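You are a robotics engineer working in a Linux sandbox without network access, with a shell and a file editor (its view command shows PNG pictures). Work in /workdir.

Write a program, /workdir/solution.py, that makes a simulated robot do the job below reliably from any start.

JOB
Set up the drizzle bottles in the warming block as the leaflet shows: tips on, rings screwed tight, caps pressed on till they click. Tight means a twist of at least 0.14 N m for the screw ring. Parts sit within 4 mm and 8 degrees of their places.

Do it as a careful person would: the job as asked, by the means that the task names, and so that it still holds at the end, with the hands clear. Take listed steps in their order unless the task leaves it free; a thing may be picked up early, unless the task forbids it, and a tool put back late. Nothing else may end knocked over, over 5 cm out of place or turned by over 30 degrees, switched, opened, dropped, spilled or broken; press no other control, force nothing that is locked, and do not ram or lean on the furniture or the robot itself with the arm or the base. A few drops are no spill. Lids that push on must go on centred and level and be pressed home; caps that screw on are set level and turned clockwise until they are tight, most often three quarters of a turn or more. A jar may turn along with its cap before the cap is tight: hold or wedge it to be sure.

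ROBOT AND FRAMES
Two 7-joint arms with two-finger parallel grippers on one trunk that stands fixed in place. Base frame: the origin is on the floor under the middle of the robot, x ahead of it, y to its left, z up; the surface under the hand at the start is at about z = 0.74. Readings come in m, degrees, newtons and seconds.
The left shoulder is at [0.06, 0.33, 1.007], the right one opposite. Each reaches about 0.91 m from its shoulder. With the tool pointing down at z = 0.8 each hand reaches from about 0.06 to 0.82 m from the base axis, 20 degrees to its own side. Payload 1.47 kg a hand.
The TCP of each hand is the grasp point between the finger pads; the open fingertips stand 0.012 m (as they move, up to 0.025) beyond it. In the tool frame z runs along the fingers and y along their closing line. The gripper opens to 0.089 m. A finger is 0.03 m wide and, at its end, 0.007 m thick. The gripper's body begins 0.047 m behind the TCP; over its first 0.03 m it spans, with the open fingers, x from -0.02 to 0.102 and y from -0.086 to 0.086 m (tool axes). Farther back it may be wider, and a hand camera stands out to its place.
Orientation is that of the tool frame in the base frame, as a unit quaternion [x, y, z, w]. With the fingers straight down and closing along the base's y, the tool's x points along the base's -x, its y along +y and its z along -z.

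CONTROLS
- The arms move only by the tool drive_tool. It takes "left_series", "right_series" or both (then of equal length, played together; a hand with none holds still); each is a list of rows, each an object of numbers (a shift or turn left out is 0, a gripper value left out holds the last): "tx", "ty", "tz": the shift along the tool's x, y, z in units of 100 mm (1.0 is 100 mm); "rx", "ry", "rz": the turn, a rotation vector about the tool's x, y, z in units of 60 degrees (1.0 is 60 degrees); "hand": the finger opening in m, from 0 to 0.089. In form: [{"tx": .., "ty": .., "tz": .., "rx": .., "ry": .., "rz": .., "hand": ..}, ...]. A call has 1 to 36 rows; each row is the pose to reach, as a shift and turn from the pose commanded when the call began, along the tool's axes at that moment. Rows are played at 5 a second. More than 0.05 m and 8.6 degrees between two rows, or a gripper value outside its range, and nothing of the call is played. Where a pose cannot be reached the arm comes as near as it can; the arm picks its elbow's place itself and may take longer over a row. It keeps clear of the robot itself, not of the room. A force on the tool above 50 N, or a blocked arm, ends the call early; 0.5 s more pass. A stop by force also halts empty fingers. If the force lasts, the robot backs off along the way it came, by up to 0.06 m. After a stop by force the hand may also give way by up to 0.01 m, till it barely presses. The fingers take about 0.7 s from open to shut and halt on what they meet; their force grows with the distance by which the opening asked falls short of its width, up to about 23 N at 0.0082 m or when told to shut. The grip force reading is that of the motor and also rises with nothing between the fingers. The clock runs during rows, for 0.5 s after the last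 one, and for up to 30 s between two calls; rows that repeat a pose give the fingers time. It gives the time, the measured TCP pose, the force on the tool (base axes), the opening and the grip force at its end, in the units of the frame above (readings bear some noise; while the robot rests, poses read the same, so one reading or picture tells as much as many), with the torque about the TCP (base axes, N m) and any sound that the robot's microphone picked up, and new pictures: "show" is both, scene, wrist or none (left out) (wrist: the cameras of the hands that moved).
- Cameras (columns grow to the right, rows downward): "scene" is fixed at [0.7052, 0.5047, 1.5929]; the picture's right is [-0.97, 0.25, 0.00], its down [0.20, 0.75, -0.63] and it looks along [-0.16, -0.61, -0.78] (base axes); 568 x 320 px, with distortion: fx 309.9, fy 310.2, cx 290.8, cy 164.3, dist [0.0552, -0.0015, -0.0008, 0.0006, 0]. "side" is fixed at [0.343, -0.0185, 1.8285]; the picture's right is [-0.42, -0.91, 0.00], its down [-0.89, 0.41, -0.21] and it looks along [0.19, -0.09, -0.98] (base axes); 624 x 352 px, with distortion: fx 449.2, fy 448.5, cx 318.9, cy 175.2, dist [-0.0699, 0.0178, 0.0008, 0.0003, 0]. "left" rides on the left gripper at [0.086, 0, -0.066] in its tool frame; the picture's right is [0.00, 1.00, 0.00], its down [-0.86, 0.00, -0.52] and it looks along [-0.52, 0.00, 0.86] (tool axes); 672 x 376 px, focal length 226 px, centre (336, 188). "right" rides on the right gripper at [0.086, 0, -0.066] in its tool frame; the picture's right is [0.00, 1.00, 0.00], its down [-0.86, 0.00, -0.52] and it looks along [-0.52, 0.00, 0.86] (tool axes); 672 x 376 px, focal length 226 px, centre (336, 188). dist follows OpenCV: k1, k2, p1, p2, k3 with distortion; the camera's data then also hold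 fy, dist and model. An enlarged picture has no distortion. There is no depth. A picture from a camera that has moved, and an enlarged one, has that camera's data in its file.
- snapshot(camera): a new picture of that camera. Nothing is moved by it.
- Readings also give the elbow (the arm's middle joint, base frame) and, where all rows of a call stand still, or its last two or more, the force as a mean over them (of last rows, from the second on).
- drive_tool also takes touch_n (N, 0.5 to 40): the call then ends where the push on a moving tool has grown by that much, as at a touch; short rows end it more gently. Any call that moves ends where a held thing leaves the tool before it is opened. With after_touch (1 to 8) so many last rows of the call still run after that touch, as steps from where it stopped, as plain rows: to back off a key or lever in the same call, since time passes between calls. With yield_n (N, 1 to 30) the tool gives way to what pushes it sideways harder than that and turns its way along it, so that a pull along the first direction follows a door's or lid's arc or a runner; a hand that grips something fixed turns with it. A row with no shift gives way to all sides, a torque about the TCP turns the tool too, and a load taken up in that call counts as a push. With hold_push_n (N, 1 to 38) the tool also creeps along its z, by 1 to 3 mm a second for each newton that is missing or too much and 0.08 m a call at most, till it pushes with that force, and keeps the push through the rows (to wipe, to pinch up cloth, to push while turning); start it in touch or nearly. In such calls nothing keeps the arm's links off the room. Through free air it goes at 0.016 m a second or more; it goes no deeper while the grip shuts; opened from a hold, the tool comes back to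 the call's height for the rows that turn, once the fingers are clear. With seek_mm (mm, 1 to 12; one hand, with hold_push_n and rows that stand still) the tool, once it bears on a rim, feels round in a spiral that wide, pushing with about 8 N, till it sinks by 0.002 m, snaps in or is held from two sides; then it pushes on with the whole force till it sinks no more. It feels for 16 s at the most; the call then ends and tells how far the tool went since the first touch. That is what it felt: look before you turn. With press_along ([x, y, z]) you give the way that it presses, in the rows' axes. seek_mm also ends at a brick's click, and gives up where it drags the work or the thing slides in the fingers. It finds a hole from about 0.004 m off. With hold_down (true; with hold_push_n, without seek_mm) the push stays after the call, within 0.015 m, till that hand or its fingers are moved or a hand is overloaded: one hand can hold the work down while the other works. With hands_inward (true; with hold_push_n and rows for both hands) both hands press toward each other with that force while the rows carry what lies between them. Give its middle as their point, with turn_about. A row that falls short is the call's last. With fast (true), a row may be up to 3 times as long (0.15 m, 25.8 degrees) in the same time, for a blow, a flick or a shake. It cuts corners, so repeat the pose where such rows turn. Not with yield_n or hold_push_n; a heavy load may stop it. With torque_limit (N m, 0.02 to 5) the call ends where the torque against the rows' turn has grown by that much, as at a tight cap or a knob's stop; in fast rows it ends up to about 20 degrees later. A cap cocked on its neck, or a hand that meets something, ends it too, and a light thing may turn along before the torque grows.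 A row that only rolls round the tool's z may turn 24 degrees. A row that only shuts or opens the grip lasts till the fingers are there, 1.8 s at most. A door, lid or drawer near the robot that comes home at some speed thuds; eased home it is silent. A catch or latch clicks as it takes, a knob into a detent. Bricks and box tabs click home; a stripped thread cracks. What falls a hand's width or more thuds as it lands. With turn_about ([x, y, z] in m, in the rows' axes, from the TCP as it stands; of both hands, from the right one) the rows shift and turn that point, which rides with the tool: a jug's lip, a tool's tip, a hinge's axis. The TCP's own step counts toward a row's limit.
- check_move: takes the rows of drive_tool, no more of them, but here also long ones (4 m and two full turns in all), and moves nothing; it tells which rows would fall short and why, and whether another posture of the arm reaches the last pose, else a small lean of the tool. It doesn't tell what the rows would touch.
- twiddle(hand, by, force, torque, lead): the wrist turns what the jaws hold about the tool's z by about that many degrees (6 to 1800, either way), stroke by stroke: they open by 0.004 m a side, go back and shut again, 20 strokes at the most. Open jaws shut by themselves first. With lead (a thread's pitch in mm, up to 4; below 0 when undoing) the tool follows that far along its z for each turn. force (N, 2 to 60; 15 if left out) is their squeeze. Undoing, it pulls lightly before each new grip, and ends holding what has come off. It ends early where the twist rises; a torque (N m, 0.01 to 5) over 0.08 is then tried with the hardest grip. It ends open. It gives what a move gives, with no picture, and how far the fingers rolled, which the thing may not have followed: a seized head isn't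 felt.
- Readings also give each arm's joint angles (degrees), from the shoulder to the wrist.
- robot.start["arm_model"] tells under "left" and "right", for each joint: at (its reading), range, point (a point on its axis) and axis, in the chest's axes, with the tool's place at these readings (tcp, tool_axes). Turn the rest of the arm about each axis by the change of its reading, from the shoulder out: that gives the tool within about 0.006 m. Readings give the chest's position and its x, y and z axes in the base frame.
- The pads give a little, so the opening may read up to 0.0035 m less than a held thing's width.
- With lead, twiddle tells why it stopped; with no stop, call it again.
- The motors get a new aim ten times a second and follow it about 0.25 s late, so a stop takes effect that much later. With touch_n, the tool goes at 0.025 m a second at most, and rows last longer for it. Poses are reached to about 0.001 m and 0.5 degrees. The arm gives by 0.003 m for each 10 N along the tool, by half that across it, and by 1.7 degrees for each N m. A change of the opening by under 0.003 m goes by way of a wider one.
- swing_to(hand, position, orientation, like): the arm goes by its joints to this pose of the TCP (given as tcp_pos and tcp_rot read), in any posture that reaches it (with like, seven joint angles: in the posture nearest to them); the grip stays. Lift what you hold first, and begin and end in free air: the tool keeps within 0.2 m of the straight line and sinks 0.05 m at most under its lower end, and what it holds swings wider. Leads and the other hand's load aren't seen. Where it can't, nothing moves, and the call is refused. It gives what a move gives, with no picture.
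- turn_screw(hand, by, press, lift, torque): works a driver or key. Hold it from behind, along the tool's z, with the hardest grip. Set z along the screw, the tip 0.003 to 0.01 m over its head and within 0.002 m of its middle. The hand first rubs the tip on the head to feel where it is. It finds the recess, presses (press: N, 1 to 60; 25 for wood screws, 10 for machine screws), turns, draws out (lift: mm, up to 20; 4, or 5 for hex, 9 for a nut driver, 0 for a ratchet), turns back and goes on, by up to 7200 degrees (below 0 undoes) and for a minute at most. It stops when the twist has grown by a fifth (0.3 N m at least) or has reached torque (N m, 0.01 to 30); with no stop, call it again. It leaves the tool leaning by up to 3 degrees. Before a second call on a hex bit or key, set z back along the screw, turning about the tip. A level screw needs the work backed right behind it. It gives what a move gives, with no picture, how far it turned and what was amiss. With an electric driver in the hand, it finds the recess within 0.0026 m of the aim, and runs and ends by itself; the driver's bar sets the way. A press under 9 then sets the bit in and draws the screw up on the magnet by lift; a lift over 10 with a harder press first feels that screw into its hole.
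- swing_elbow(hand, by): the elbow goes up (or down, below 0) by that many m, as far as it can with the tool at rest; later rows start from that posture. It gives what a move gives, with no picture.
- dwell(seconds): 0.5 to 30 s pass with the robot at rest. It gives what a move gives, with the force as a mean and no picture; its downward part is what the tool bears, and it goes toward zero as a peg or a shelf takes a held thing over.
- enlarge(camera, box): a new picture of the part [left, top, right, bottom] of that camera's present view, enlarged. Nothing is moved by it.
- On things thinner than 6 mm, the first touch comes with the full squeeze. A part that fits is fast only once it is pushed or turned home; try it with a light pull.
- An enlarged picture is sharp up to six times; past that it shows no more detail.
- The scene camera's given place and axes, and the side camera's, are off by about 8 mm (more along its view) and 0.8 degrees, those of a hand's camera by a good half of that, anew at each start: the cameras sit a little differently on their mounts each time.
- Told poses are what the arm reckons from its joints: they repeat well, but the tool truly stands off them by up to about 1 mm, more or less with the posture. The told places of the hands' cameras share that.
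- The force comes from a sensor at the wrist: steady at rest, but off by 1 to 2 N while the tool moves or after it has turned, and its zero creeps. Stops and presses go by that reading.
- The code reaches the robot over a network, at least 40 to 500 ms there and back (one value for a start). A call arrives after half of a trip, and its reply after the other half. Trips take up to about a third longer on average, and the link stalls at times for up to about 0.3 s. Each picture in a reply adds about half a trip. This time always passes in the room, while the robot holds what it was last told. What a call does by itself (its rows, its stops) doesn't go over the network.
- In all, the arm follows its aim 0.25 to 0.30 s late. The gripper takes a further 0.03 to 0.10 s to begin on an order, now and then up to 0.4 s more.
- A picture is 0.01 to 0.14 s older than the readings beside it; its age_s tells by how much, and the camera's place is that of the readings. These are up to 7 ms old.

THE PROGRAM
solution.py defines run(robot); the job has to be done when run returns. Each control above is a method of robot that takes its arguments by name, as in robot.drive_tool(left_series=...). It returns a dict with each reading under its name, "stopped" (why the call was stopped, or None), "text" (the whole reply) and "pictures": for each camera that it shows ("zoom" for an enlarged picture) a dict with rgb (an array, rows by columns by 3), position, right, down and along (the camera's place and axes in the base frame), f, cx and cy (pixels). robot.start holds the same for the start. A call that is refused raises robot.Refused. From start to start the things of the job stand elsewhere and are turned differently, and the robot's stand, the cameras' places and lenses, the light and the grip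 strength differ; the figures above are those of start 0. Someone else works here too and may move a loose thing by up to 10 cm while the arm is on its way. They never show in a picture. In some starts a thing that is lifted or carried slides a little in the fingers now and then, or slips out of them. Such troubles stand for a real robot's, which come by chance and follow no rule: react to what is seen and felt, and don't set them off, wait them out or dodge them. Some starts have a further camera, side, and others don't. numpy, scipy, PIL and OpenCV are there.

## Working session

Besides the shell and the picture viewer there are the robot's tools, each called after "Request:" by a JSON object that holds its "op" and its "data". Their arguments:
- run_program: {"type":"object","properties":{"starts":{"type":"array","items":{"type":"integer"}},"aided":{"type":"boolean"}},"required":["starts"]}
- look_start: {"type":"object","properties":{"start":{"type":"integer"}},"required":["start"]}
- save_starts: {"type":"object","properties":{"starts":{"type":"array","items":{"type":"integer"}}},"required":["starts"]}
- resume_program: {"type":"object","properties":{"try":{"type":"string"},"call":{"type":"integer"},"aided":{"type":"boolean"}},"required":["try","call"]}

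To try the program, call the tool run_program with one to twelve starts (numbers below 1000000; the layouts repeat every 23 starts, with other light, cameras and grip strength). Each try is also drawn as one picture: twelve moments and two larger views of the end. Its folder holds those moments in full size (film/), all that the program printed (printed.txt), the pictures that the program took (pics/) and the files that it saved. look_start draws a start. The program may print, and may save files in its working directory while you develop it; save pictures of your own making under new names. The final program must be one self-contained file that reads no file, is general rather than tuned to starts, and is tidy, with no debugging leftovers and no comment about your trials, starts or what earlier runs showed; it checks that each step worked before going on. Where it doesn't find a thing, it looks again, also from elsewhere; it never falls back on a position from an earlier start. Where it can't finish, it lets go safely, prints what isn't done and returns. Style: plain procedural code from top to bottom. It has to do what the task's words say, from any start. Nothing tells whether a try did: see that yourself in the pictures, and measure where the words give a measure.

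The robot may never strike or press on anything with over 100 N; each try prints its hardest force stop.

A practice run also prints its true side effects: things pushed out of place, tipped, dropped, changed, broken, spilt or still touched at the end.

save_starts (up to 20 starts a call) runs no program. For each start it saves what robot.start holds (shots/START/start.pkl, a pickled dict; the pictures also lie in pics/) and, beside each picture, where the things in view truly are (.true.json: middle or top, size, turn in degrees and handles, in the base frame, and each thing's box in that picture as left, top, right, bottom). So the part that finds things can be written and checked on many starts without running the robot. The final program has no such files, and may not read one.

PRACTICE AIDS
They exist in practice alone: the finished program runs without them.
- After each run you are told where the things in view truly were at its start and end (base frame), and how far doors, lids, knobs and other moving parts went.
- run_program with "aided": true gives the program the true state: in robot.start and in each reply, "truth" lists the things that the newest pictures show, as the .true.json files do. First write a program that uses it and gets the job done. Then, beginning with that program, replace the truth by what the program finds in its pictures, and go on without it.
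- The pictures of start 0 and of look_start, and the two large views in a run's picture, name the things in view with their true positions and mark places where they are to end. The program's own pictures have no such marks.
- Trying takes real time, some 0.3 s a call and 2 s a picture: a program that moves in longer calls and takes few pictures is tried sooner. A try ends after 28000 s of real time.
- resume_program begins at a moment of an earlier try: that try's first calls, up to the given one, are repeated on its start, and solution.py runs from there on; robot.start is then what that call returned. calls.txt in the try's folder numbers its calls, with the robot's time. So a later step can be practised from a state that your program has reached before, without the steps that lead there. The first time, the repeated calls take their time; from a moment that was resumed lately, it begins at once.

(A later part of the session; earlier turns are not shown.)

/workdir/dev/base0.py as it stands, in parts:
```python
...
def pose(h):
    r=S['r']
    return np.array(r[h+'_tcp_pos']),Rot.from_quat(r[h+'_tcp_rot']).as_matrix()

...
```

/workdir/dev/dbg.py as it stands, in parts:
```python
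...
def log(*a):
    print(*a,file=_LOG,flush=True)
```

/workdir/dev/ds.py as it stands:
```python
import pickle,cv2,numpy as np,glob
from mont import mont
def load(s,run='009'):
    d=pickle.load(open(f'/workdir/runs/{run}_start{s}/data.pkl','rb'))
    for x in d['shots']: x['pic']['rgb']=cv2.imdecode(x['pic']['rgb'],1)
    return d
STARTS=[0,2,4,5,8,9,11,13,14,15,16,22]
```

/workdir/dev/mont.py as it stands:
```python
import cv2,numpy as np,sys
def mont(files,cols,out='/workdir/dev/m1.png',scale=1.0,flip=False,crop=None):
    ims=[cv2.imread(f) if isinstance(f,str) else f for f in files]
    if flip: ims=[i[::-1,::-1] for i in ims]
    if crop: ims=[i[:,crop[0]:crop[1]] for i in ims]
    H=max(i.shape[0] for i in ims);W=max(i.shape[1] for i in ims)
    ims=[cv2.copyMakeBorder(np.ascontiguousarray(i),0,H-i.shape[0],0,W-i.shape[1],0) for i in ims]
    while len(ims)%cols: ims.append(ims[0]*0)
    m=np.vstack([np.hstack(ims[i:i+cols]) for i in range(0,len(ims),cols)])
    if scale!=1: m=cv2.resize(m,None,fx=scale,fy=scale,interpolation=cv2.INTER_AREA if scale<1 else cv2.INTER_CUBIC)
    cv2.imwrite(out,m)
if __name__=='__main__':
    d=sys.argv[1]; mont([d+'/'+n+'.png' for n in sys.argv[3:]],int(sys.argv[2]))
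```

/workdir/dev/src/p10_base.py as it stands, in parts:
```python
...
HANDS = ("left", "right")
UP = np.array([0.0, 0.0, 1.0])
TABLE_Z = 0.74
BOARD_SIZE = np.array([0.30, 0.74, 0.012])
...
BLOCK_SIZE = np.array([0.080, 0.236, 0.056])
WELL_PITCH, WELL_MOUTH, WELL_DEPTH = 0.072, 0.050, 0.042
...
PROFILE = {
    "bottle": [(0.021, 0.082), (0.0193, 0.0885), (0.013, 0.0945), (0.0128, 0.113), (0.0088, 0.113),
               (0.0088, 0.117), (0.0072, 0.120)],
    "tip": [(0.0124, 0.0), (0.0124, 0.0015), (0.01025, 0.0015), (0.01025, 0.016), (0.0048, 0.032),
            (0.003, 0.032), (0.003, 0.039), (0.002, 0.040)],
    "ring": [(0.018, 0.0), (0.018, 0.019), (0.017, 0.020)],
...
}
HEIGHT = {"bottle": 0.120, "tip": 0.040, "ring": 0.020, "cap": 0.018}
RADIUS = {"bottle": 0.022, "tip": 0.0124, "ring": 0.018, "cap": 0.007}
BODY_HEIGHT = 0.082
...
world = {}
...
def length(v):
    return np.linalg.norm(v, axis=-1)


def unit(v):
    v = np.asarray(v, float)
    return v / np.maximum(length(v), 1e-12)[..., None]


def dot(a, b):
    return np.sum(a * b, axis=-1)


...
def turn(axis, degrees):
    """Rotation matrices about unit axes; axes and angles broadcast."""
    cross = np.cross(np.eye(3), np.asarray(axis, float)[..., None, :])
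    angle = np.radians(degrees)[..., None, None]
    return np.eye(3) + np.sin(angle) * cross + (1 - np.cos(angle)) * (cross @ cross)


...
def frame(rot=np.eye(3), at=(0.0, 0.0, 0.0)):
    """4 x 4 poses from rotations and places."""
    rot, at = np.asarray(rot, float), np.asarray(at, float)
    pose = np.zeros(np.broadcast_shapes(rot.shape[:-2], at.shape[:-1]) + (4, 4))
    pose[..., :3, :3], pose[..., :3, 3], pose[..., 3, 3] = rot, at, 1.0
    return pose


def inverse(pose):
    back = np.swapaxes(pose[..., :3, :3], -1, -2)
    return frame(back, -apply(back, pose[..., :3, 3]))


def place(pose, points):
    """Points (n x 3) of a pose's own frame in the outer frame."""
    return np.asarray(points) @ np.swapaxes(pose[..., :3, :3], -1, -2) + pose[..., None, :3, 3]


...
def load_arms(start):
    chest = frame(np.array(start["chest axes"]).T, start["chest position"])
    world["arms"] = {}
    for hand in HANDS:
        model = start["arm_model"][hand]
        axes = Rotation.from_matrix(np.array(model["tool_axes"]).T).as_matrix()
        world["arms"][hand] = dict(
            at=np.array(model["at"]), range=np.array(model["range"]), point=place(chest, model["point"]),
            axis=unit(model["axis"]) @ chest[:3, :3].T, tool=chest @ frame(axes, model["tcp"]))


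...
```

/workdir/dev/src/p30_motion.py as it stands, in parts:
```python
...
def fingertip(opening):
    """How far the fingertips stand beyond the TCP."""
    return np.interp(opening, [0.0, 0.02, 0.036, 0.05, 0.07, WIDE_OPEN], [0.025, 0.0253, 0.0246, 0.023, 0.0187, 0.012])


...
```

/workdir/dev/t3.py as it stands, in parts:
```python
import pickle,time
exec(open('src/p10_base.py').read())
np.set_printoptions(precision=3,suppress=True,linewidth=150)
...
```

View /workdir/dev/m1.png

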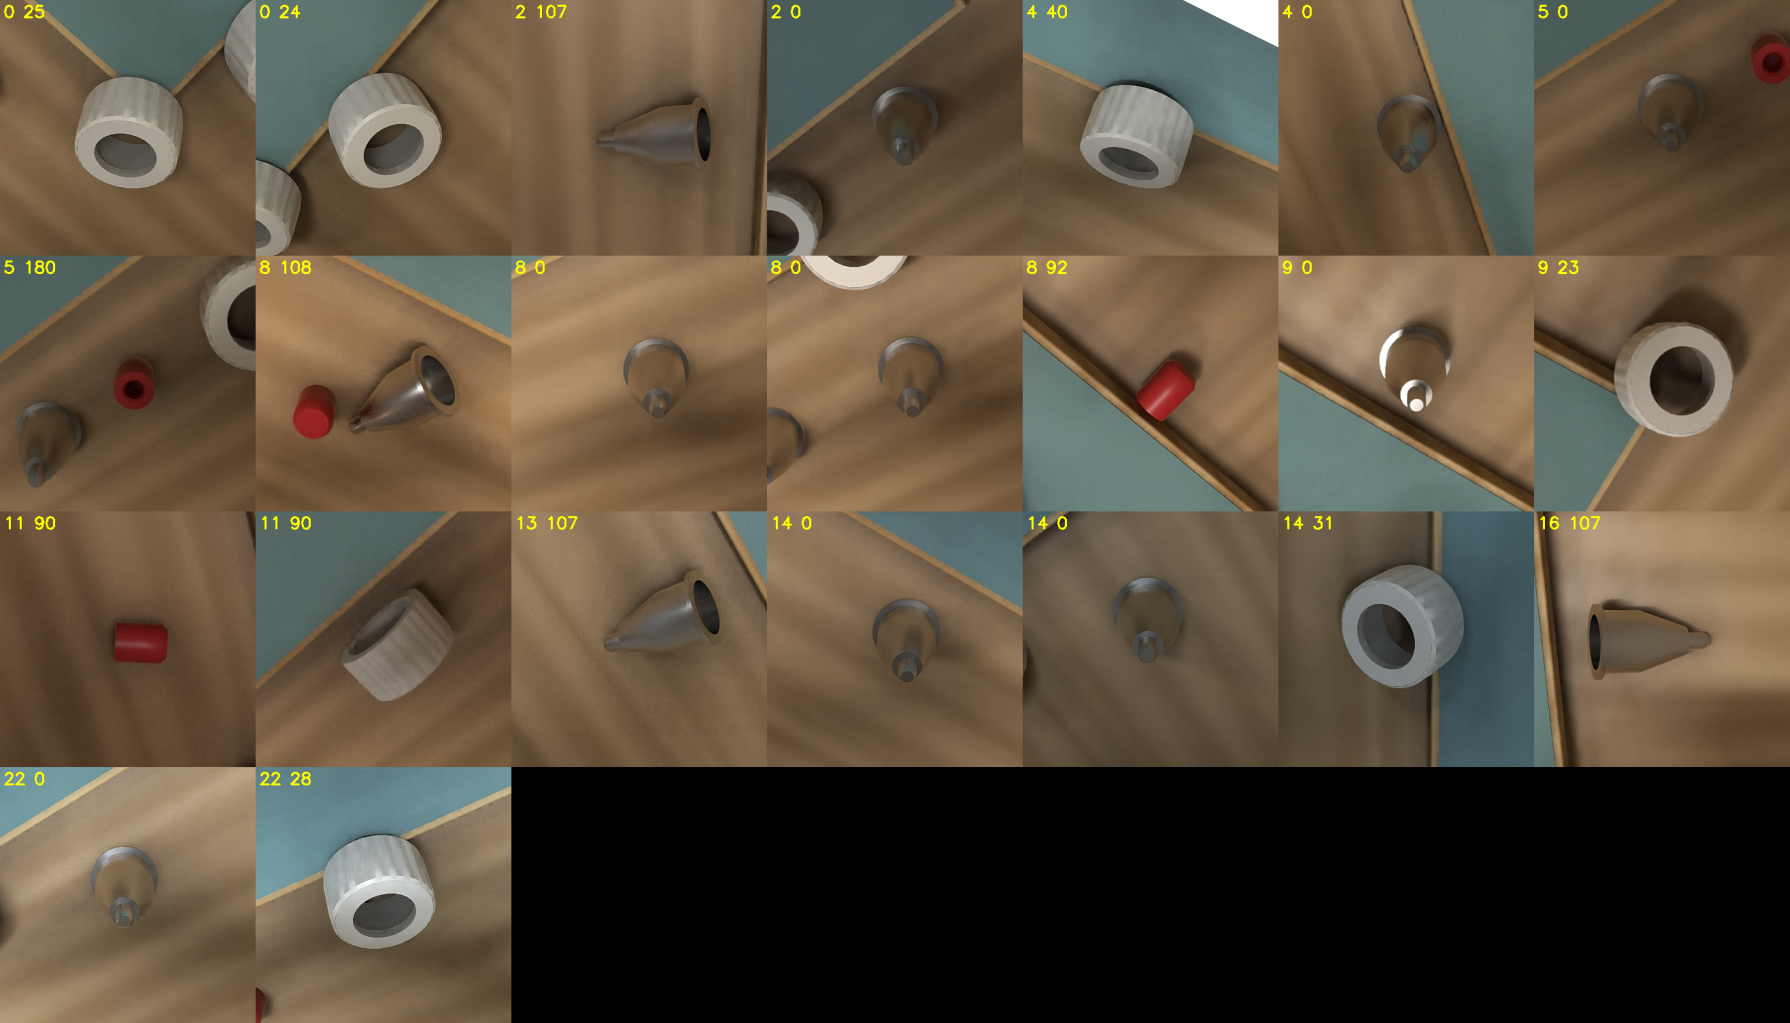

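```bash
cd /workdir/dev; cat > src/p20_edges.py <<'E'


# ---------------------------------------------------------------------------------------------
# Pictures and the edges in them
# ---------------------------------------------------------------------------------------------
def make_view(picture, hand, tool, opening):
    """A hand camera's picture with its colour gradients, scaled by brightness and grain."""
    colour = cv2.GaussianBlur(picture["rgb"].astype(np.float32), (0, 0), 0.9)
    level = cv2.GaussianBlur(colour.mean(2), (0, 0), 4.0)[..., None] + 25.0
    gx = cv2.Sobel(colour, cv2.CV_32F, 1, 0) / (8 * level)
    gy = cv2.Sobel(colour, cv2.CV_32F, 0, 1) / (8 * level)
    tensor = np.dstack([dot(gx, gx), dot(gx, gy), dot(gy, gy)])
    grain = np.median(tensor[..., 0] + tensor[..., 2])
    axes = Rotation.from_matrix(np.array([picture["right"], picture["down"], picture["along"]]).T).as_matrix()
    return dict(hand=hand, tool=tool, opening=opening, told=frame(axes, picture["position"]), colour=colour,
                f=picture["f"], middle=np.array([picture["cx"], picture["cy"]]) - 0.5,
                tensor=tensor / (6.0 * grain + 1e-4))


def camera_of(view):
    return view["told"] @ world["mount"][view["hand"]]


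def pixels(view, seen):
    """Pixel places of points given in the camera's frame."""
    return seen[..., :2] / np.maximum(seen[..., 2:], 1e-3) * view["f"] + view["middle"]


def project(view, points):
    return pixels(view, place(inverse(camera_of(view)), points))


def in_picture(view, uv, border=3):
    rows, columns = view["colour"].shape[:2]
    return (uv.min(-1) > border) & (uv[..., 0] < columns - 1 - border) & (uv[..., 1] < rows - 1 - border)


def sample(image, uv):
    """Image values at a two-dimensional array of pixel places."""
    return cv2.remap(image, uv.astype(np.float32), None, cv2.INTER_LINEAR)


def edge_strength(tensor, normal):
    """How strong an edge across normal is; edges that run another way count for nothing."""
    nx, ny = normal[..., 0], normal[..., 1]
    across = tensor[..., 0] * nx * nx + 2 * tensor[..., 1] * nx * ny + tensor[..., 2] * ny * ny
    return np.maximum(0, 4 * across - 3 * (tensor[..., 0] + tensor[..., 2]))


def finger_boxes(view):
    """The fingers and their links as boxes in the base frame."""
    end, pad = fingertip(view["opening"]), view["opening"] / 2
    return [(view["tool"] @ frame(at=[0, side * (pad + out), end - back]), half) for side in (-1, 1)
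            for out, back, half in ((0.0035, 0.022, [0.0165, 0.0042, 0.0235]), (0.009, 0.033, [0.012, 0.006, 0.023]),
                                    (0.02, 0.062, [0.017, 0.023, 0.022]))]


def hidden(points, eye, boxes):
    """Which points have a box between them and the eye."""
    if not boxes:
        return np.zeros(len(points), bool)
    into = inverse(np.array([pose for pose, _ in boxes]))
    half = np.array([half for _, half in boxes])[:, None]
    start = place(into, points)
    way = place(into, [eye]) - start
    way = np.where(np.abs(way) < 1e-9, 1e-9, way)
    near, far = (-np.sign(way) * half - start) / way, (np.sign(way) * half - start) / way
    return (np.maximum(near.max(-1), 0) < np.minimum(far.min(-1), 1)).any(0)


def segments(starts, ends, spacing):
    """Points along straight edges, with their directions."""
    counts = np.ceil(length(ends - starts) / spacing).astype(int)
    index = np.repeat(np.arange(len(counts)), counts)
    share = (np.arange(counts.sum()) - np.repeat(np.cumsum(counts) - counts, counts) + 0.5) / counts[index]
    return starts[index] + share[:, None] * (ends - starts)[index], unit(ends - starts)[index]


def rectangle(middle, half):
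    corners = np.array([[1, 1, 0], [-1, 1, 0], [-1, -1, 0], [1, -1, 0]]) * [half[0], half[1], 0] + middle
    return corners, np.roll(corners, -1, 0)


def block_outline(eye, spacing):
    """The edges of the block's top face; each has that face on its left."""
    loops = [rectangle([0, 0, 0], BLOCK_SIZE / 2)]
    loops += [rectangle([0, k * WELL_PITCH, 0], [WELL_MOUTH / 2] * 2)[::-1] for k in (-1, 0, 1)]
    return segments(np.vstack([a for a, _ in loops]), np.vstack([b for _, b in loops]), 0.003)


def body_outline(eye, spacing):
    """The silhouette of a bottle's rounded square body."""
    rounding = 0.004
    half, middle = np.array([RADIUS["bottle"]] * 2 + [BODY_HEIGHT / 2]) - rounding, UP * BODY_HEIGHT / 2
    starts, ends = [], []
    for (a, b, c), sb, sc in itertools.product(((0, 1, 2), (1, 2, 0), (2, 0, 1)), (-1, 1), (-1, 1)):
        along, nb, nc = np.eye(3)[a], sb * np.eye(3)[b], sc * np.eye(3)[c]
        at = middle + nb * half[b] + nc * half[c]
        if ((eye - at) @ nb) * ((eye - at) @ nc) < 0:
            at = at + rounding * unit(nb * abs((eye - at) @ nc) + nc * abs((eye - at) @ nb))
            starts.append(at - along * half[a])
            ends.append(at + along * half[a])
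    return segments(np.array(starts), np.array(ends), spacing)


def part_outline(kind, eye, spacing):
    """Points and directions of the edges of a part that show from eye, all in the part's frame."""
    profile = np.array(PROFILE[kind])
    radius, height = profile[:, 0], profile[:, 1]
    closed = np.vstack([[0, height[0]], profile, [0, height[-1]]])
    normals = unit(np.diff(closed, axis=0)[:, ::-1] * [1, -1])
    circles = np.vstack([profile, np.reshape(CREASES[kind], (-1, 2))])
    counts = np.ceil(2 * np.pi * circles[:, 0] / spacing).astype(int) + 2
    index = np.repeat(np.arange(len(circles)), counts)
    angle = np.concatenate([np.arange(n) * 2 * np.pi / n for n in counts])
    out = np.c_[np.cos(angle), np.sin(angle), np.zeros(len(angle))]
    points, tangents = out * circles[index, :1] + UP * circles[index, 1:], np.cross(UP, out)
    sight = np.c_[dot(eye - points, out), (eye - points)[:, 2]]
    corner = np.minimum(index, len(profile) - 1)
    keep = (index >= len(profile)) | (dot(sight, normals[corner]) * dot(sight, normals[corner + 1]) < 0)
    pieces = [(points[keep], tangents[keep])]
    side = normals[1:-1]
    with np.errstate(divide="ignore", invalid="ignore"):
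        graze = np.arccos((radius[:-1] - side[:, 1] / side[:, 0] * (eye[2] - height[:-1])) / np.hypot(*eye[:2]))
    walls = np.tile(np.flatnonzero(np.isfinite(graze)), 2)
    angle = np.arctan2(eye[1], eye[0]) + graze[walls] * np.repeat([1, -1], len(walls) // 2)
    out = np.c_[np.cos(angle), np.sin(angle), np.zeros(len(angle))]
    pieces.append(segments(*(out * radius[k, None] + UP * height[k, None] for k in (walls, walls + 1)), spacing))
    if kind == "bottle":
        pieces.append(body_outline(eye, 2 * spacing))
    points, tangents = np.vstack([p for p, _ in pieces]), np.vstack([t for _, t in pieces])
    probes = points[:, None] + unit(eye - points)[:, None] * (HEIGHT[kind] * np.geomspace(0.015, 1.2, 20))[:, None]
    solid = np.interp(probes[..., 2], height + np.arange(len(height)) * 1e-6, radius, left=0, right=0)
    inside = length(probes[..., :2]) < solid - 0.0002
    if kind == "bottle":
        inside |= (np.abs(probes - UP * BODY_HEIGHT / 2) < [0.0205, 0.0205, BODY_HEIGHT / 2 - 0.001]).all(-1)
    return points[~inside.any(1)], tangents[~inside.any(1)]


def visible_edges(view, outline, to_camera, boxes):
    """The outline's points that the view shows, their pixel places and the normals there."""
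    eye = inverse(to_camera)[:3, 3]
    points, tangents = outline(eye, max(0.0012, 2.5 * length(eye) / view["f"]))
    camera = camera_of(view)
    uv = pixels(view, place(to_camera, points))
    run = unit(pixels(view, place(to_camera, points + 1e-4 * tangents)) - uv)
    keep = in_picture(view, uv) & ~hidden(place(camera @ to_camera, points), camera[:3, 3], finger_boxes(view) + boxes)
    return points[keep], uv[keep], (run[:, ::-1] * [1, -1])[keep], keep.mean()


def edge_peaks(view, uv, normal, reach):
    """Offsets and weights (0 to 1) of the edges found along each normal."""
    steps = np.arange(-reach - 1, reach + 2.0)
    strength = edge_strength(sample(view["tensor"], uv[:, None] + steps[:, None] * normal[:, None]), normal[:, None])
    low, mid, high = np.sqrt(strength[:, :-2]), np.sqrt(strength[:, 1:-1]), np.sqrt(strength[:, 2:])
    peak = (mid > low) & (mid >= high)
    offset = steps[1:-1] + np.where(peak, 0.5 * (high - low) / np.maximum(2 * mid - low - high, 1e-6), 0)
    return offset, peak * mid ** 2 / (1 + mid ** 2)


def fit_edges(views, outline, to_camera, spread, widths, boxes=()):
    """Finds the parameters with which to_camera(parameters, view) lays the outline on the views' edges.

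    spread is how far each parameter may be off; widths (m at the model) narrow the search step by step.
    Returns the parameters, the share of the outline that lies on edges, and how much of it was in sight."""
    spread = np.asarray(spread, float)
    x, share, in_sight = np.zeros(len(spread)), 0.0, 0.0
    for width in widths:
        poses, terms, in_sight = np.vstack([x, x + np.diag(spread) * 0.01]), [], 0.0
        for view in views:
            moved = to_camera(poses, view)
            points, uv, normal, shown = visible_edges(view, outline, moved[0], list(boxes))
            if len(points) < 8:
                continue
            sigma = max(0.8, width * view["f"] / length(moved[0, :3, 3]))
            slopes = dot(pixels(view, place(moved[1:], points)) - uv, normal).T * 100
            terms.append((slopes, sigma) + edge_peaks(view, uv, normal, int(2.5 * sigma) + 1))
            in_sight += shown
        if not terms:
            return x, 0.0, 0.0
        step = np.zeros(len(spread))
        for _ in range(5):
            stiffness, pull, found = np.eye(len(spread)), -x / spread, []
            for slopes, sigma, offset, weight in terms:
                near = weight * np.exp(-0.5 * ((offset - (slopes @ step)[:, None]) / sigma) ** 2)
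                trust = near.sum(1) / (near.sum(1) + 0.25) / sigma ** 2
                stiffness += slopes.T @ (slopes * trust[:, None])
                pull += slopes.T @ (trust * (near * offset).sum(1) / (near.sum(1) + 1e-9))
                found.append(near.max(1))
            step = np.linalg.solve(stiffness, pull)
        x, share = x + step * spread, np.concatenate(found).mean()
    return x, share, in_sight


def nudge(x):
    """Poses from shifts (m) and turns (degrees), six numbers each."""
    return frame(Rotation.from_rotvec(x[..., 3:6], degrees=True).as_matrix(), x[..., :3])


# ---------------------------------------------------------------------------------------------
# The block, and the hand cameras' true places on their mounts
# ---------------------------------------------------------------------------------------------
def spot_block(view):
    """The pose of the block's top from its three dark wells in a light face, or None."""
    top, cell, best = TABLE_Z + BOARD_SIZE[2] + BLOCK_SIZE[2], 0.003, (0.35, None)
    grid = np.stack(np.meshgrid(np.arange(-0.42, 0.42, cell), np.arange(-0.42, 0.42, cell), [0.0], indexing="ij"), -1)
    for yaw in range(-40, 41, 4):
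        plane = frame(turn(UP, yaw), [0.6, 0.03, top])
        uv = project(view, place(plane, grid.reshape(-1, 3))).reshape(len(grid), -1, 2)
        shade = np.where(in_picture(view, uv), np.log(sample(view["colour"], uv).mean(2) + 10), np.nan)
        light = cv2.blur(np.nan_to_num(shade), (3, 3))
        well = cv2.blur(np.nan_to_num(shade, nan=6.0), (14, 14))
        rim = np.mean([np.roll(light, shift, (0, 1)) for shift in itertools.product((-11, 0, 11), (-11, 0, 11))
                       if any(shift)], 0)
        contrast = np.array([np.roll(rim - well, k * round(WELL_PITCH / cell), 1) for k in (-1, 0, 1)])
        worth = (contrast.min(0) + contrast.mean(0)) / 2 * (contrast.min(0) > 0.2)
        if worth.max() > best[0]:
            best = worth.max(), plane @ frame(at=grid[np.unravel_index(worth.argmax(), worth.shape)][0])
    if best[1] is None:
        return None

    def pose_at(x):
        return best[1] @ nudge(x @ np.eye(6)[[0, 1, 2, 5]])

    x, share, _ = fit_edges([view], block_outline, lambda x, v: inverse(camera_of(v)) @ pose_at(x),
                            [0.01, 0.01, 0.01, 4.0], [0.004, 0.003, 0.002, 0.001, 0.001])
    return pose_at(x) if share > 0.55 else None


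def calibrate(hand, views, block):
    """Fits the camera's place on its mount and the block's pose to views of the block. Returns that pose."""
    def to_camera(x, view):
        return inverse(view["told"] @ nudge(x[..., :6])) @ pose_at(x)

    def pose_at(x):
        return block @ nudge(x[..., 6:] @ np.eye(6)[[0, 1, 2, 5]])

    x, share, _ = fit_edges(views, block_outline, to_camera, [0.004] * 3 + [0.6] * 3 + [0.01, 0.01, 0.01, 2.0],
                            [0.008, 0.006, 0.004, 0.002, 0.001, 0.0005, 0.0005])
    if share < 0.55:
        return None
    world["mount"][hand] = nudge(x[:6])
    return pose_at(x)
E
python3 - <<'E'
s=open('src/p10_base.py').read()
s=s.replace('''HEIGHT = {"bottle"''','''# Circles on them that show as edges even inside the silhouette.
CREASES = {
    "bottle": [(0.0072, 0.120), (0.0128, 0.113)],
    "tip": [(0.0124, 0.0015), (0.0104, 0.0015), (0.0049, 0.032), (0.002, 0.040), (0.0096, 0.0)],
    "ring": [(0.0109, 0.020), (0.017, 0.020), (0.018, 0.0), (0.0145, 0.0)],
    "cap": [(0.007, 0.0), (0.0036, 0.0), (0.0055, 0.018)],
}
HEIGHT = {"bottle"''')
open('src/p10_base.py','w').write(s)
E
cat > lib.py <<'E'
import glob,time,sys
for _f in sorted(glob.glob('/workdir/dev/src/p*.py')): exec(compile(open(_f).read(),_f,'exec'))
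from ds import *
np.set_printoptions(precision=2,suppress=True,linewidth=170)
def views_of(d):
    V=[]
    for x in d['shots']:
        v=make_view(x['pic'],x['hand'],x['tool'],x['opening']); v['tag']=x['tag']; v['thing']=x.get('thing'); v['rgb']=x['pic']['rgb']; V.append(v)
    return V
E
cat > t4.py <<'E'
from lib import *
for s in STARTS:
    d=load(s); V=views_of(d); world['mount']={h:frame() for h in HANDS}
    b=np.array([t for t in d['truth'] if t['name']=='warming block'][0]['centre'])+[0,0,.028]
    for h in HANDS:
        vs=[v for v in V if v['hand']==h and v['tag']!='close']
        t=time.time(); B=None
        for v in vs[2:4]:
            B=spot_block(v)
            if B is not None: break
        if B is None: print(s,h,'none'); continue
        t1=time.time()
        C=calibrate(h,[v for v in vs if v['tag']=='cal']+vs[2:4],B)
        M=world['mount'][h]
        rel=np.array([(inverse(v['tool'])@v['told'])[:3,3] for v in vs])
        print(s,h,len(vs),(B[:3,3]-b)*1e3,'->',None if C is None else (C[:3,3]-b)*1e3,None if C is None else round(np.degrees(C[1,0]),2),M[:3,3]*1e3,Rotation.from_matrix(M[:3,:3]).as_rotvec(degrees=True),round(t1-t,1),round(time.time()-t1,1),rel.mean(0)*1e3,rel.std(0)*1e3)
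E
python3 t4.py
```

```text
0 left 8 [0.86 2.08 3.6 ] -> [ 0.02  0.06 -0.95] 0.07 [ 1.9  -1.87  2.05] [-0.21  0.03 -0.42] 0.2 0.1 [ 86.35   0.08 -66.57] [0.26 0.29 0.21]
0 right 8 [-1.21  1.94 -2.34] -> [-0.14  0.75  1.03] -0.07 [-0.59  2.42 -3.92] [0.43 0.19 0.17] 0.2 0.1 [ 86.8   -0.32 -65.45] [0.56 0.59 0.3 ]
2 left 8 [-0.38  7.28  1.06] -> [-0.03  1.45  0.16] 0.15 [0.01 1.02 1.03] [0.26 0.77 0.05] 0.2 0.1 [ 86.58  -0.18 -66.38] [0.33 0.17 0.37]
2 right 8 [-4.6  -3.96 -3.6 ] -> [-1.14 -0.32 -1.52] -0.03 [-2.07 -1.64 -4.02] [ 0.2  -0.24 -0.17] 0.2 0.1 [ 85.64   0.25 -65.52] [0.7  0.62 0.24]
4 left 8 [-3.64  5.81 -0.07] -> [0.08 0.69 0.38] 0.19 [ 4.07 -2.58 -1.98] [ 0.12  0.18 -0.35] 0.2 0.1 [ 86.68  -0.14 -66.31] [0.36 0.27 0.47]
4 right 8 [-6.36  1.14 -9.85] -> [0.15 0.95 0.24] -0.14 [  2.37  -2.53 -11.2 ] [ 0.2  -0.33  0.13] 0.2 0.1 [ 85.61  -0.16 -65.47] [0.79 0.56 0.58]
5 left 8 [ 2.    3.31 -6.74] -> [ 1.03 -0.09  0.99] 0.23 [ 3.88 -0.43 -8.25] [-0.47 -0.03  0.  ] 0.2 0.1 [ 86.55   0.09 -66.49] [0.27 0.31 0.37]
5 right 8 [ 2.13 -1.67 -4.31] -> [-0.7   2.23 -0.32] -0.05 [-0.72  2.79 -4.13] [-0.1  -0.51  0.08] 0.2 0.1 [ 86.17  -0.57 -65.54] [0.64 0.68 0.4 ]
8 left 8 [-6.33 -3.64  1.81] -> [-0.86 -0.87 -1.15] -0.29 [-3.87 -6.32  0.51] [-0.04  0.1  -0.15] 0.2 0.1 [ 86.78  -0.13 -66.43] [0.23 0.36 0.22]
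8 right 4 [-2.34 -6.77 -3.75] -> [ 0.4   0.59 -0.59] 0.09 [-3.35 -1.29 -3.  ] [ 0.12 -0.53 -0.17] 0.2 0.0 [ 85.27  -0.12 -65.79] [0.28 0.32 0.34]
9 left 8 [-0.41  2.06 -0.86] -> [-0.4  -0.12  0.66] 0.11 [ 4.73  1.77 -2.49] [ 0.2  -0.34  0.05] 0.2 0.1 [ 86.49   0.08 -66.48] [0.15 0.18 0.2 ]
9 right 8 [ 3.83 -0.46 10.89] -> [ 0.07  0.93 -1.49] -0.1 [-3.83 -0.78 11.58] [-0.21  0.33  0.15] 0.2 0.1 [ 86.49  -0.43 -65.45] [0.46 0.58 0.17]
11 left 8 [ 1.48  4.93 -0.95] -> [1.09 0.49 0.67] 0.07 [ 3.47 -1.   -1.9 ] [-0.26  0.15 -0.17] 0.2 0.1 [ 86.36  -0.05 -66.45] [0.32 0.13 0.29]
11 right 8 [-1.96 -3.39  0.13] -> [-0.41 -0.03  0.31] -0.13 [-4.74  1.83 -2.34] [ 0.49  0.12 -0.02] 0.2 0.1 [ 86.06   0.57 -65.68] [0.44 0.55 0.34]
13 left 4 [-2.69 -6.2  13.01] -> [4.59 4.13 4.47] 0.16 [-6.7  -8.33  5.72] [ 0.1  -0.66  0.12] 0.2 0.0 [ 86.42   0.12 -66.39] [0.3  0.11 0.06]
13 right 8 [ 6.46 -4.75  5.53] -> [0.43 0.06 0.58] -0.05 [-5.19  6.4   5.7 ] [ 0.27  0.02 -0.04] 0.2 0.1 [ 86.71   0.21 -65.37] [0.55 0.44 0.24]
14 left 8 [-4.45 -3.29  4.41] -> [-0.64  0.35  0.28] 0.19 [-3.13 -4.7   2.34] [-0.02 -0.06 -0.13] 0.2 0.1 [ 86.35  -0.1  -66.41] [0.26 0.26 0.35]
14 right 4 [ 7.35  0.33 12.62] -> [ 5.03 -5.83  6.05] 0.29 [ 7.05 -2.13  4.27] [-0.47  0.25 -0.67] 0.2 0.0 [ 86.28   1.   -65.  ] [0.93 0.42 0.48]
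15 left 8 [-1.45  4.89 -0.64] -> [ 0.01 -0.14 -0.28] 0.09 [ 4.57 -2.83 -1.38] [-0.19  0.1   0.02] 0.2 0.1 [ 86.47   0.06 -66.25] [0.23 0.25 0.39]
15 right 8 [6.7  1.57 1.27] -> [ 0.29  1.3  -0.63] -0.02 [0.94 3.11 2.89] [-0.39 -0.1  -0.02] 0.2 0.1 [ 86.11  -0.41 -65.33] [0.58 0.55 0.36]
16 left 8 [ -7.62  -0.26 -10.61] -> [-0.38  0.43  0.38] 0.28 [ -1.3   -0.38 -13.46] [0.6  0.05 0.35] 0.2 0.1 [ 84.74  -0.33 -63.81] [0.31 0.43 0.25]
16 right 8 [0.65 3.31 4.65] -> [ 0.42 -0.54 -0.39] -0.06 [4.26 0.97 4.66] [ 0.38 -0.07 -0.24] 0.2 0.1 [ 86.68   0.63 -65.42] [0.59 0.75 0.42]
22 left 8 [ 4.75  2.27 11.48] -> [ 0.49  0.96 -0.88] 0.06 [-2.22 -0.32 12.28] [-0.19  0.51  0.27] 0.2 0.1 [ 86.55   0.23 -66.5 ] [0.41 0.35 0.3 ]
22 right 8 [0.71 4.32 1.66] -> [ 1.11  1.99 -0.57] 0.07 [-0.35  2.06  1.17] [0.46 0.41 0.04] 0.2 0.1 [ 86.71  -0.75 -65.05] [0.55 1.07 0.32]
```

```bash
cd /workdir/dev; ls -la . src; cat src/p10_base.py
```

```text
.:
total 2312
drwxr-xr-x 3 agent agent    4096 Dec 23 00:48 .
drwxr-xr-x 7 agent agent    4096 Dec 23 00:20 ..
-rw-r--r-- 1 agent agent    2228 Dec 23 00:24 base0.py
-rw-r--r-- 1 agent agent     328 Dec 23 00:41 dbg.py
-rw-r--r-- 1 agent agent     276 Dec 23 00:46 ds.py
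-rw-r--r-- 1 agent agent     407 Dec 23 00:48 lib.py
-rw-r--r-- 1 agent agent 1640591 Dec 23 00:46 m1.png
-rw-r--r-- 1 agent agent  635110 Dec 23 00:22 m2.png
-rw-r--r-- 1 agent agent     804 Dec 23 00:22 mont.py
-rw-r--r-- 1 agent agent    1094 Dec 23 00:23 prof.py
drwxr-xr-x 2 agent agent    4096 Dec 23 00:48 src
-rw-r--r-- 1 agent agent     734 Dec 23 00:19 t1.py
-rw-r--r-- 1 agent agent   30585 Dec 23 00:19 t1.txt
-rw-r--r-- 1 agent agent    1032 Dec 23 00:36 t2.py
-rw-r--r-- 1 agent agent     861 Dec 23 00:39 t3.py
-rw-r--r-- 1 agent agent     921 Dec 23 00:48 t4.py

src:
total 44
drwxr-xr-x 2 agent agent  4096 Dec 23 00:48 .
drwxr-xr-x 3 agent agent  4096 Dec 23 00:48 ..
-rw-r--r-- 1 agent agent  8329 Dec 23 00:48 p10_base.py
-rw-r--r-- 1 agent agent 12824 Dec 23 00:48 p20_edges.py
-rw-r--r-- 1 agent agent  8072 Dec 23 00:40 p30_motion.py
"""Sets up the drizzle bottles in the warming block: bottles, tips, screw rings, caps."""
import itertools

import cv2
import numpy as np
from scipy.spatial.transform import Rotation

# ---------------------------------------------------------------------------------------------
# Measures (m) of the set and of the robot
# ---------------------------------------------------------------------------------------------
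HANDS = ("left", "right")
UP = np.array([0.0, 0.0, 1.0])
TABLE_Z = 0.74
BOARD_SIZE = np.array([0.30, 0.74, 0.012])
BOARD_AHEAD = 0.06
BLOCK_SIZE = np.array([0.080, 0.236, 0.056])
WELL_PITCH, WELL_MOUTH, WELL_DEPTH = 0.072, 0.050, 0.042

# Outlines of the round parts as (radius, height over the foot), from the foot up.
PROFILE = {
    "bottle": [(0.021, 0.082), (0.0193, 0.0885), (0.013, 0.0945), (0.0128, 0.113), (0.0088, 0.113),
               (0.0088, 0.117), (0.0072, 0.120)],
    "tip": [(0.0124, 0.0), (0.0124, 0.0015), (0.01025, 0.0015), (0.01025, 0.016), (0.0048, 0.032),
            (0.003, 0.032), (0.003, 0.039), (0.002, 0.040)],
    "ring": [(0.018, 0.0), (0.018, 0.019), (0.017, 0.020)],
    "cap": [(0.007, 0.0), (0.007, 0.016), (0.0055, 0.018)],
}
# Circles on them that show as edges even inside the silhouette.
CREASES = {
    "bottle": [(0.0072, 0.120), (0.0128, 0.113)],
    "tip": [(0.0124, 0.0015), (0.0104, 0.0015), (0.0049, 0.032), (0.002, 0.040), (0.0096, 0.0)],
    "ring": [(0.0109, 0.020), (0.017, 0.020), (0.018, 0.0), (0.0145, 0.0)],
    "cap": [(0.007, 0.0), (0.0036, 0.0), (0.0055, 0.018)],
}
HEIGHT = {"bottle": 0.120, "tip": 0.040, "ring": 0.020, "cap": 0.018}
RADIUS = {"bottle": 0.022, "tip": 0.0124, "ring": 0.018, "cap": 0.007}
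BODY_HEIGHT = 0.082

CAMERA_AT = np.array([0.086, 0.0, -0.066])
CAMERA_AXES = np.array([[0.0, -0.856, -0.517], [1.0, 0.0, 0.0], [0.0, -0.517, 0.856]])
WIDE_OPEN = 0.089

world = {}


# ---------------------------------------------------------------------------------------------
# Geometry
# ---------------------------------------------------------------------------------------------
def length(v):
    return np.linalg.norm(v, axis=-1)


def unit(v):
    v = np.asarray(v, float)
    return v / np.maximum(length(v), 1e-12)[..., None]


def dot(a, b):
    return np.sum(a * b, axis=-1)


def apply(rot, v):
    return np.einsum("...ij,...j->...i", rot, v)


def turn(axis, degrees):
    """Rotation matrices about unit axes; axes and angles broadcast."""
    cross = np.cross(np.eye(3), np.asarray(axis, float)[..., None, :])
    angle = np.radians(degrees)[..., None, None]
    return np.eye(3) + np.sin(angle) * cross + (1 - np.cos(angle)) * (cross @ cross)


def angle_about(axis, a, b):
    """The turn about axis, in degrees, that brings a toward b."""
    return np.degrees(np.arctan2(dot(axis, np.cross(a, b)), dot(a, b) - dot(a, axis) * dot(b, axis)))


def angle_between(a, b):
    return np.degrees(np.arccos(np.clip(dot(unit(a), unit(b)), -1, 1)))


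def wrap(degrees, period=360.0):
    return (degrees + period / 2) % period - period / 2


def frame(rot=np.eye(3), at=(0.0, 0.0, 0.0)):
    """4 x 4 poses from rotations and places."""
    rot, at = np.asarray(rot, float), np.asarray(at, float)
    pose = np.zeros(np.broadcast_shapes(rot.shape[:-2], at.shape[:-1]) + (4, 4))
    pose[..., :3, :3], pose[..., :3, 3], pose[..., 3, 3] = rot, at, 1.0
    return pose


def inverse(pose):
    back = np.swapaxes(pose[..., :3, :3], -1, -2)
    return frame(back, -apply(back, pose[..., :3, 3]))


def place(pose, points):
    """Points (n x 3) of a pose's own frame in the outer frame."""
    return np.asarray(points) @ np.swapaxes(pose[..., :3, :3], -1, -2) + pose[..., None, :3, 3]


def shifted(pose, by):
    return frame(pose[..., :3, :3], pose[..., :3, 3] + by)


def backed_off(pose, by):
    return shifted(pose, -by * pose[..., :3, 2])


def tool_axes(heading, lean):
    """Fingers down, the camera on the side of heading; the fingers lean that way by lean degrees."""
    return turn(UP, heading) @ turn([0, 1, 0], -np.asarray(lean, float)) @ np.diag([1.0, -1.0, -1.0])


# ---------------------------------------------------------------------------------------------
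# Arm kinematics
# ---------------------------------------------------------------------------------------------
def load_arms(start):
    chest = frame(np.array(start["chest axes"]).T, start["chest position"])
    world["arms"] = {}
    for hand in HANDS:
        model = start["arm_model"][hand]
        axes = Rotation.from_matrix(np.array(model["tool_axes"]).T).as_matrix()
        world["arms"][hand] = dict(
            at=np.array(model["at"]), range=np.array(model["range"]), point=place(chest, model["point"]),
            axis=unit(model["axis"]) @ chest[:3, :3].T, tool=chest @ frame(axes, model["tcp"]))


def joint_motion(arm, joint, change):
    rot = turn(arm["axis"][joint], change)
    return frame(rot, arm["point"][joint] - rot @ arm["point"][joint])


def forward(hand, joints):
    """Tool pose, elbow and wrist for joint angles."""
    arm = world["arms"][hand]
    pose, marks = frame(), []
    for joint in range(7):
        pose = pose @ joint_motion(arm, joint, joints[..., joint] - arm["at"][joint])
        marks.append(place(pose, arm["point"][joint:joint + 1])[..., 0, :])
    return pose @ arm["tool"], marks[3], marks[4]


def solve_turn(axis, a, b, value):
    """Both turns of a about axis after which its dot product with b is value (NaN where none)."""
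    along = dot(a, axis) * dot(b, axis)
    size = np.hypot(dot(a, b) - along, dot(axis, np.cross(a, b)))
    with np.errstate(invalid="ignore", divide="ignore"):
        spread = np.degrees(np.arccos((value - along) / size))
    return angle_about(axis, a, b) + np.stack([spread, -spread])


def postures(hand, poses):
    """For each tool pose the handiest joint angles and how awkward they are (inf: out of reach)."""
    arm = world["arms"][hand]
    axis, shoulder, elbow, wrist = arm["axis"], arm["point"][0], arm["point"][3], arm["point"][4]
    roll = np.arange(-160.0, 161.0, 5.0) - arm["at"][6]
    six = (poses @ inverse(arm["tool"]))[:, None] @ joint_motion(arm, 6, -roll)
    reach = place(six, [wrist])[..., 0, :] - shoulder
    bends = solve_turn(axis[3], wrist - elbow, shoulder - elbow,
                       (length(wrist - elbow) ** 2 + length(shoulder - elbow) ** 2 - length(reach) ** 2) / 2)
    bend = np.where(wrap(bends[0] + arm["at"][3]) > wrap(bends[1] + arm["at"][3]), bends[0], bends[1])
    bent = turn(axis[3], bend)
    own_reach = apply(bent, wrist - elbow) + elbow - shoulder
    aim = turn(unit(np.cross(own_reach, reach)), angle_between(own_reach, reach))
    hinge = apply(six[..., :3, :3], axis[5])
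    swivel = solve_turn(unit(reach), apply(aim @ bent, axis[4]), hinge, axis[4] @ axis[5])
    upper = turn(unit(reach), swivel) @ aim
    rest = np.swapaxes(upper @ bent, -1, -2) @ six[..., :3, :3]
    fifth = angle_about(axis[4], axis[5], apply(rest, axis[5]))
    sixth = angle_about(axis[5], axis[4], apply(turn(axis[4], -fifth) @ rest, axis[4]))
    upper_axis = apply(upper, axis[2])
    second = solve_turn(axis[1], axis[2], axis[0], upper_axis @ axis[0])
    first = angle_about(axis[0], apply(turn(axis[1], second), axis[2]), upper_axis)
    third = angle_about(axis[2], axis[1], apply(turn(axis[1], -second) @ turn(axis[0], -first) @ upper, axis[1]))
    joints = wrap(np.stack(np.broadcast_arrays(first, second, third, bend, fifth, sixth, roll), -1) + arm["at"])
    slack = np.minimum(joints - arm["range"][:, 0], arm["range"][:, 1] - joints)
    elbow_at = apply(upper, elbow - shoulder)
    hoist = dot(unit(np.cross(np.cross(reach, elbow_at), reach)), unit(np.cross(np.cross(reach, UP), reach)))
    cost = (3.0 * (1 - hoist) + np.sum(np.clip(1 - slack / 50.0, 0, 1) ** 2, -1) * 2.0
            + np.clip((length(reach) - 0.59) / 0.04, 0, None) ** 2 + np.clip(1 - np.abs(joints[..., 5]) / 25, 0, 1)
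            + 0.3 * np.sum((joints[..., [0, 2, 4]] / 120.0) ** 2, -1))
    fits = (slack.min(-1) > 10) & (length(reach) < 0.640) & (hoist > 0.2) & np.isfinite(cost)
    cost = np.moveaxis(np.where(fits, cost, np.inf), 2, 0).reshape(len(poses), -1)
    joints = np.moveaxis(joints, 2, 0).reshape(len(poses), -1, 7)
    best = np.arange(len(poses)), cost.argmin(1)
    return np.nan_to_num(joints[best]), cost[best]
```

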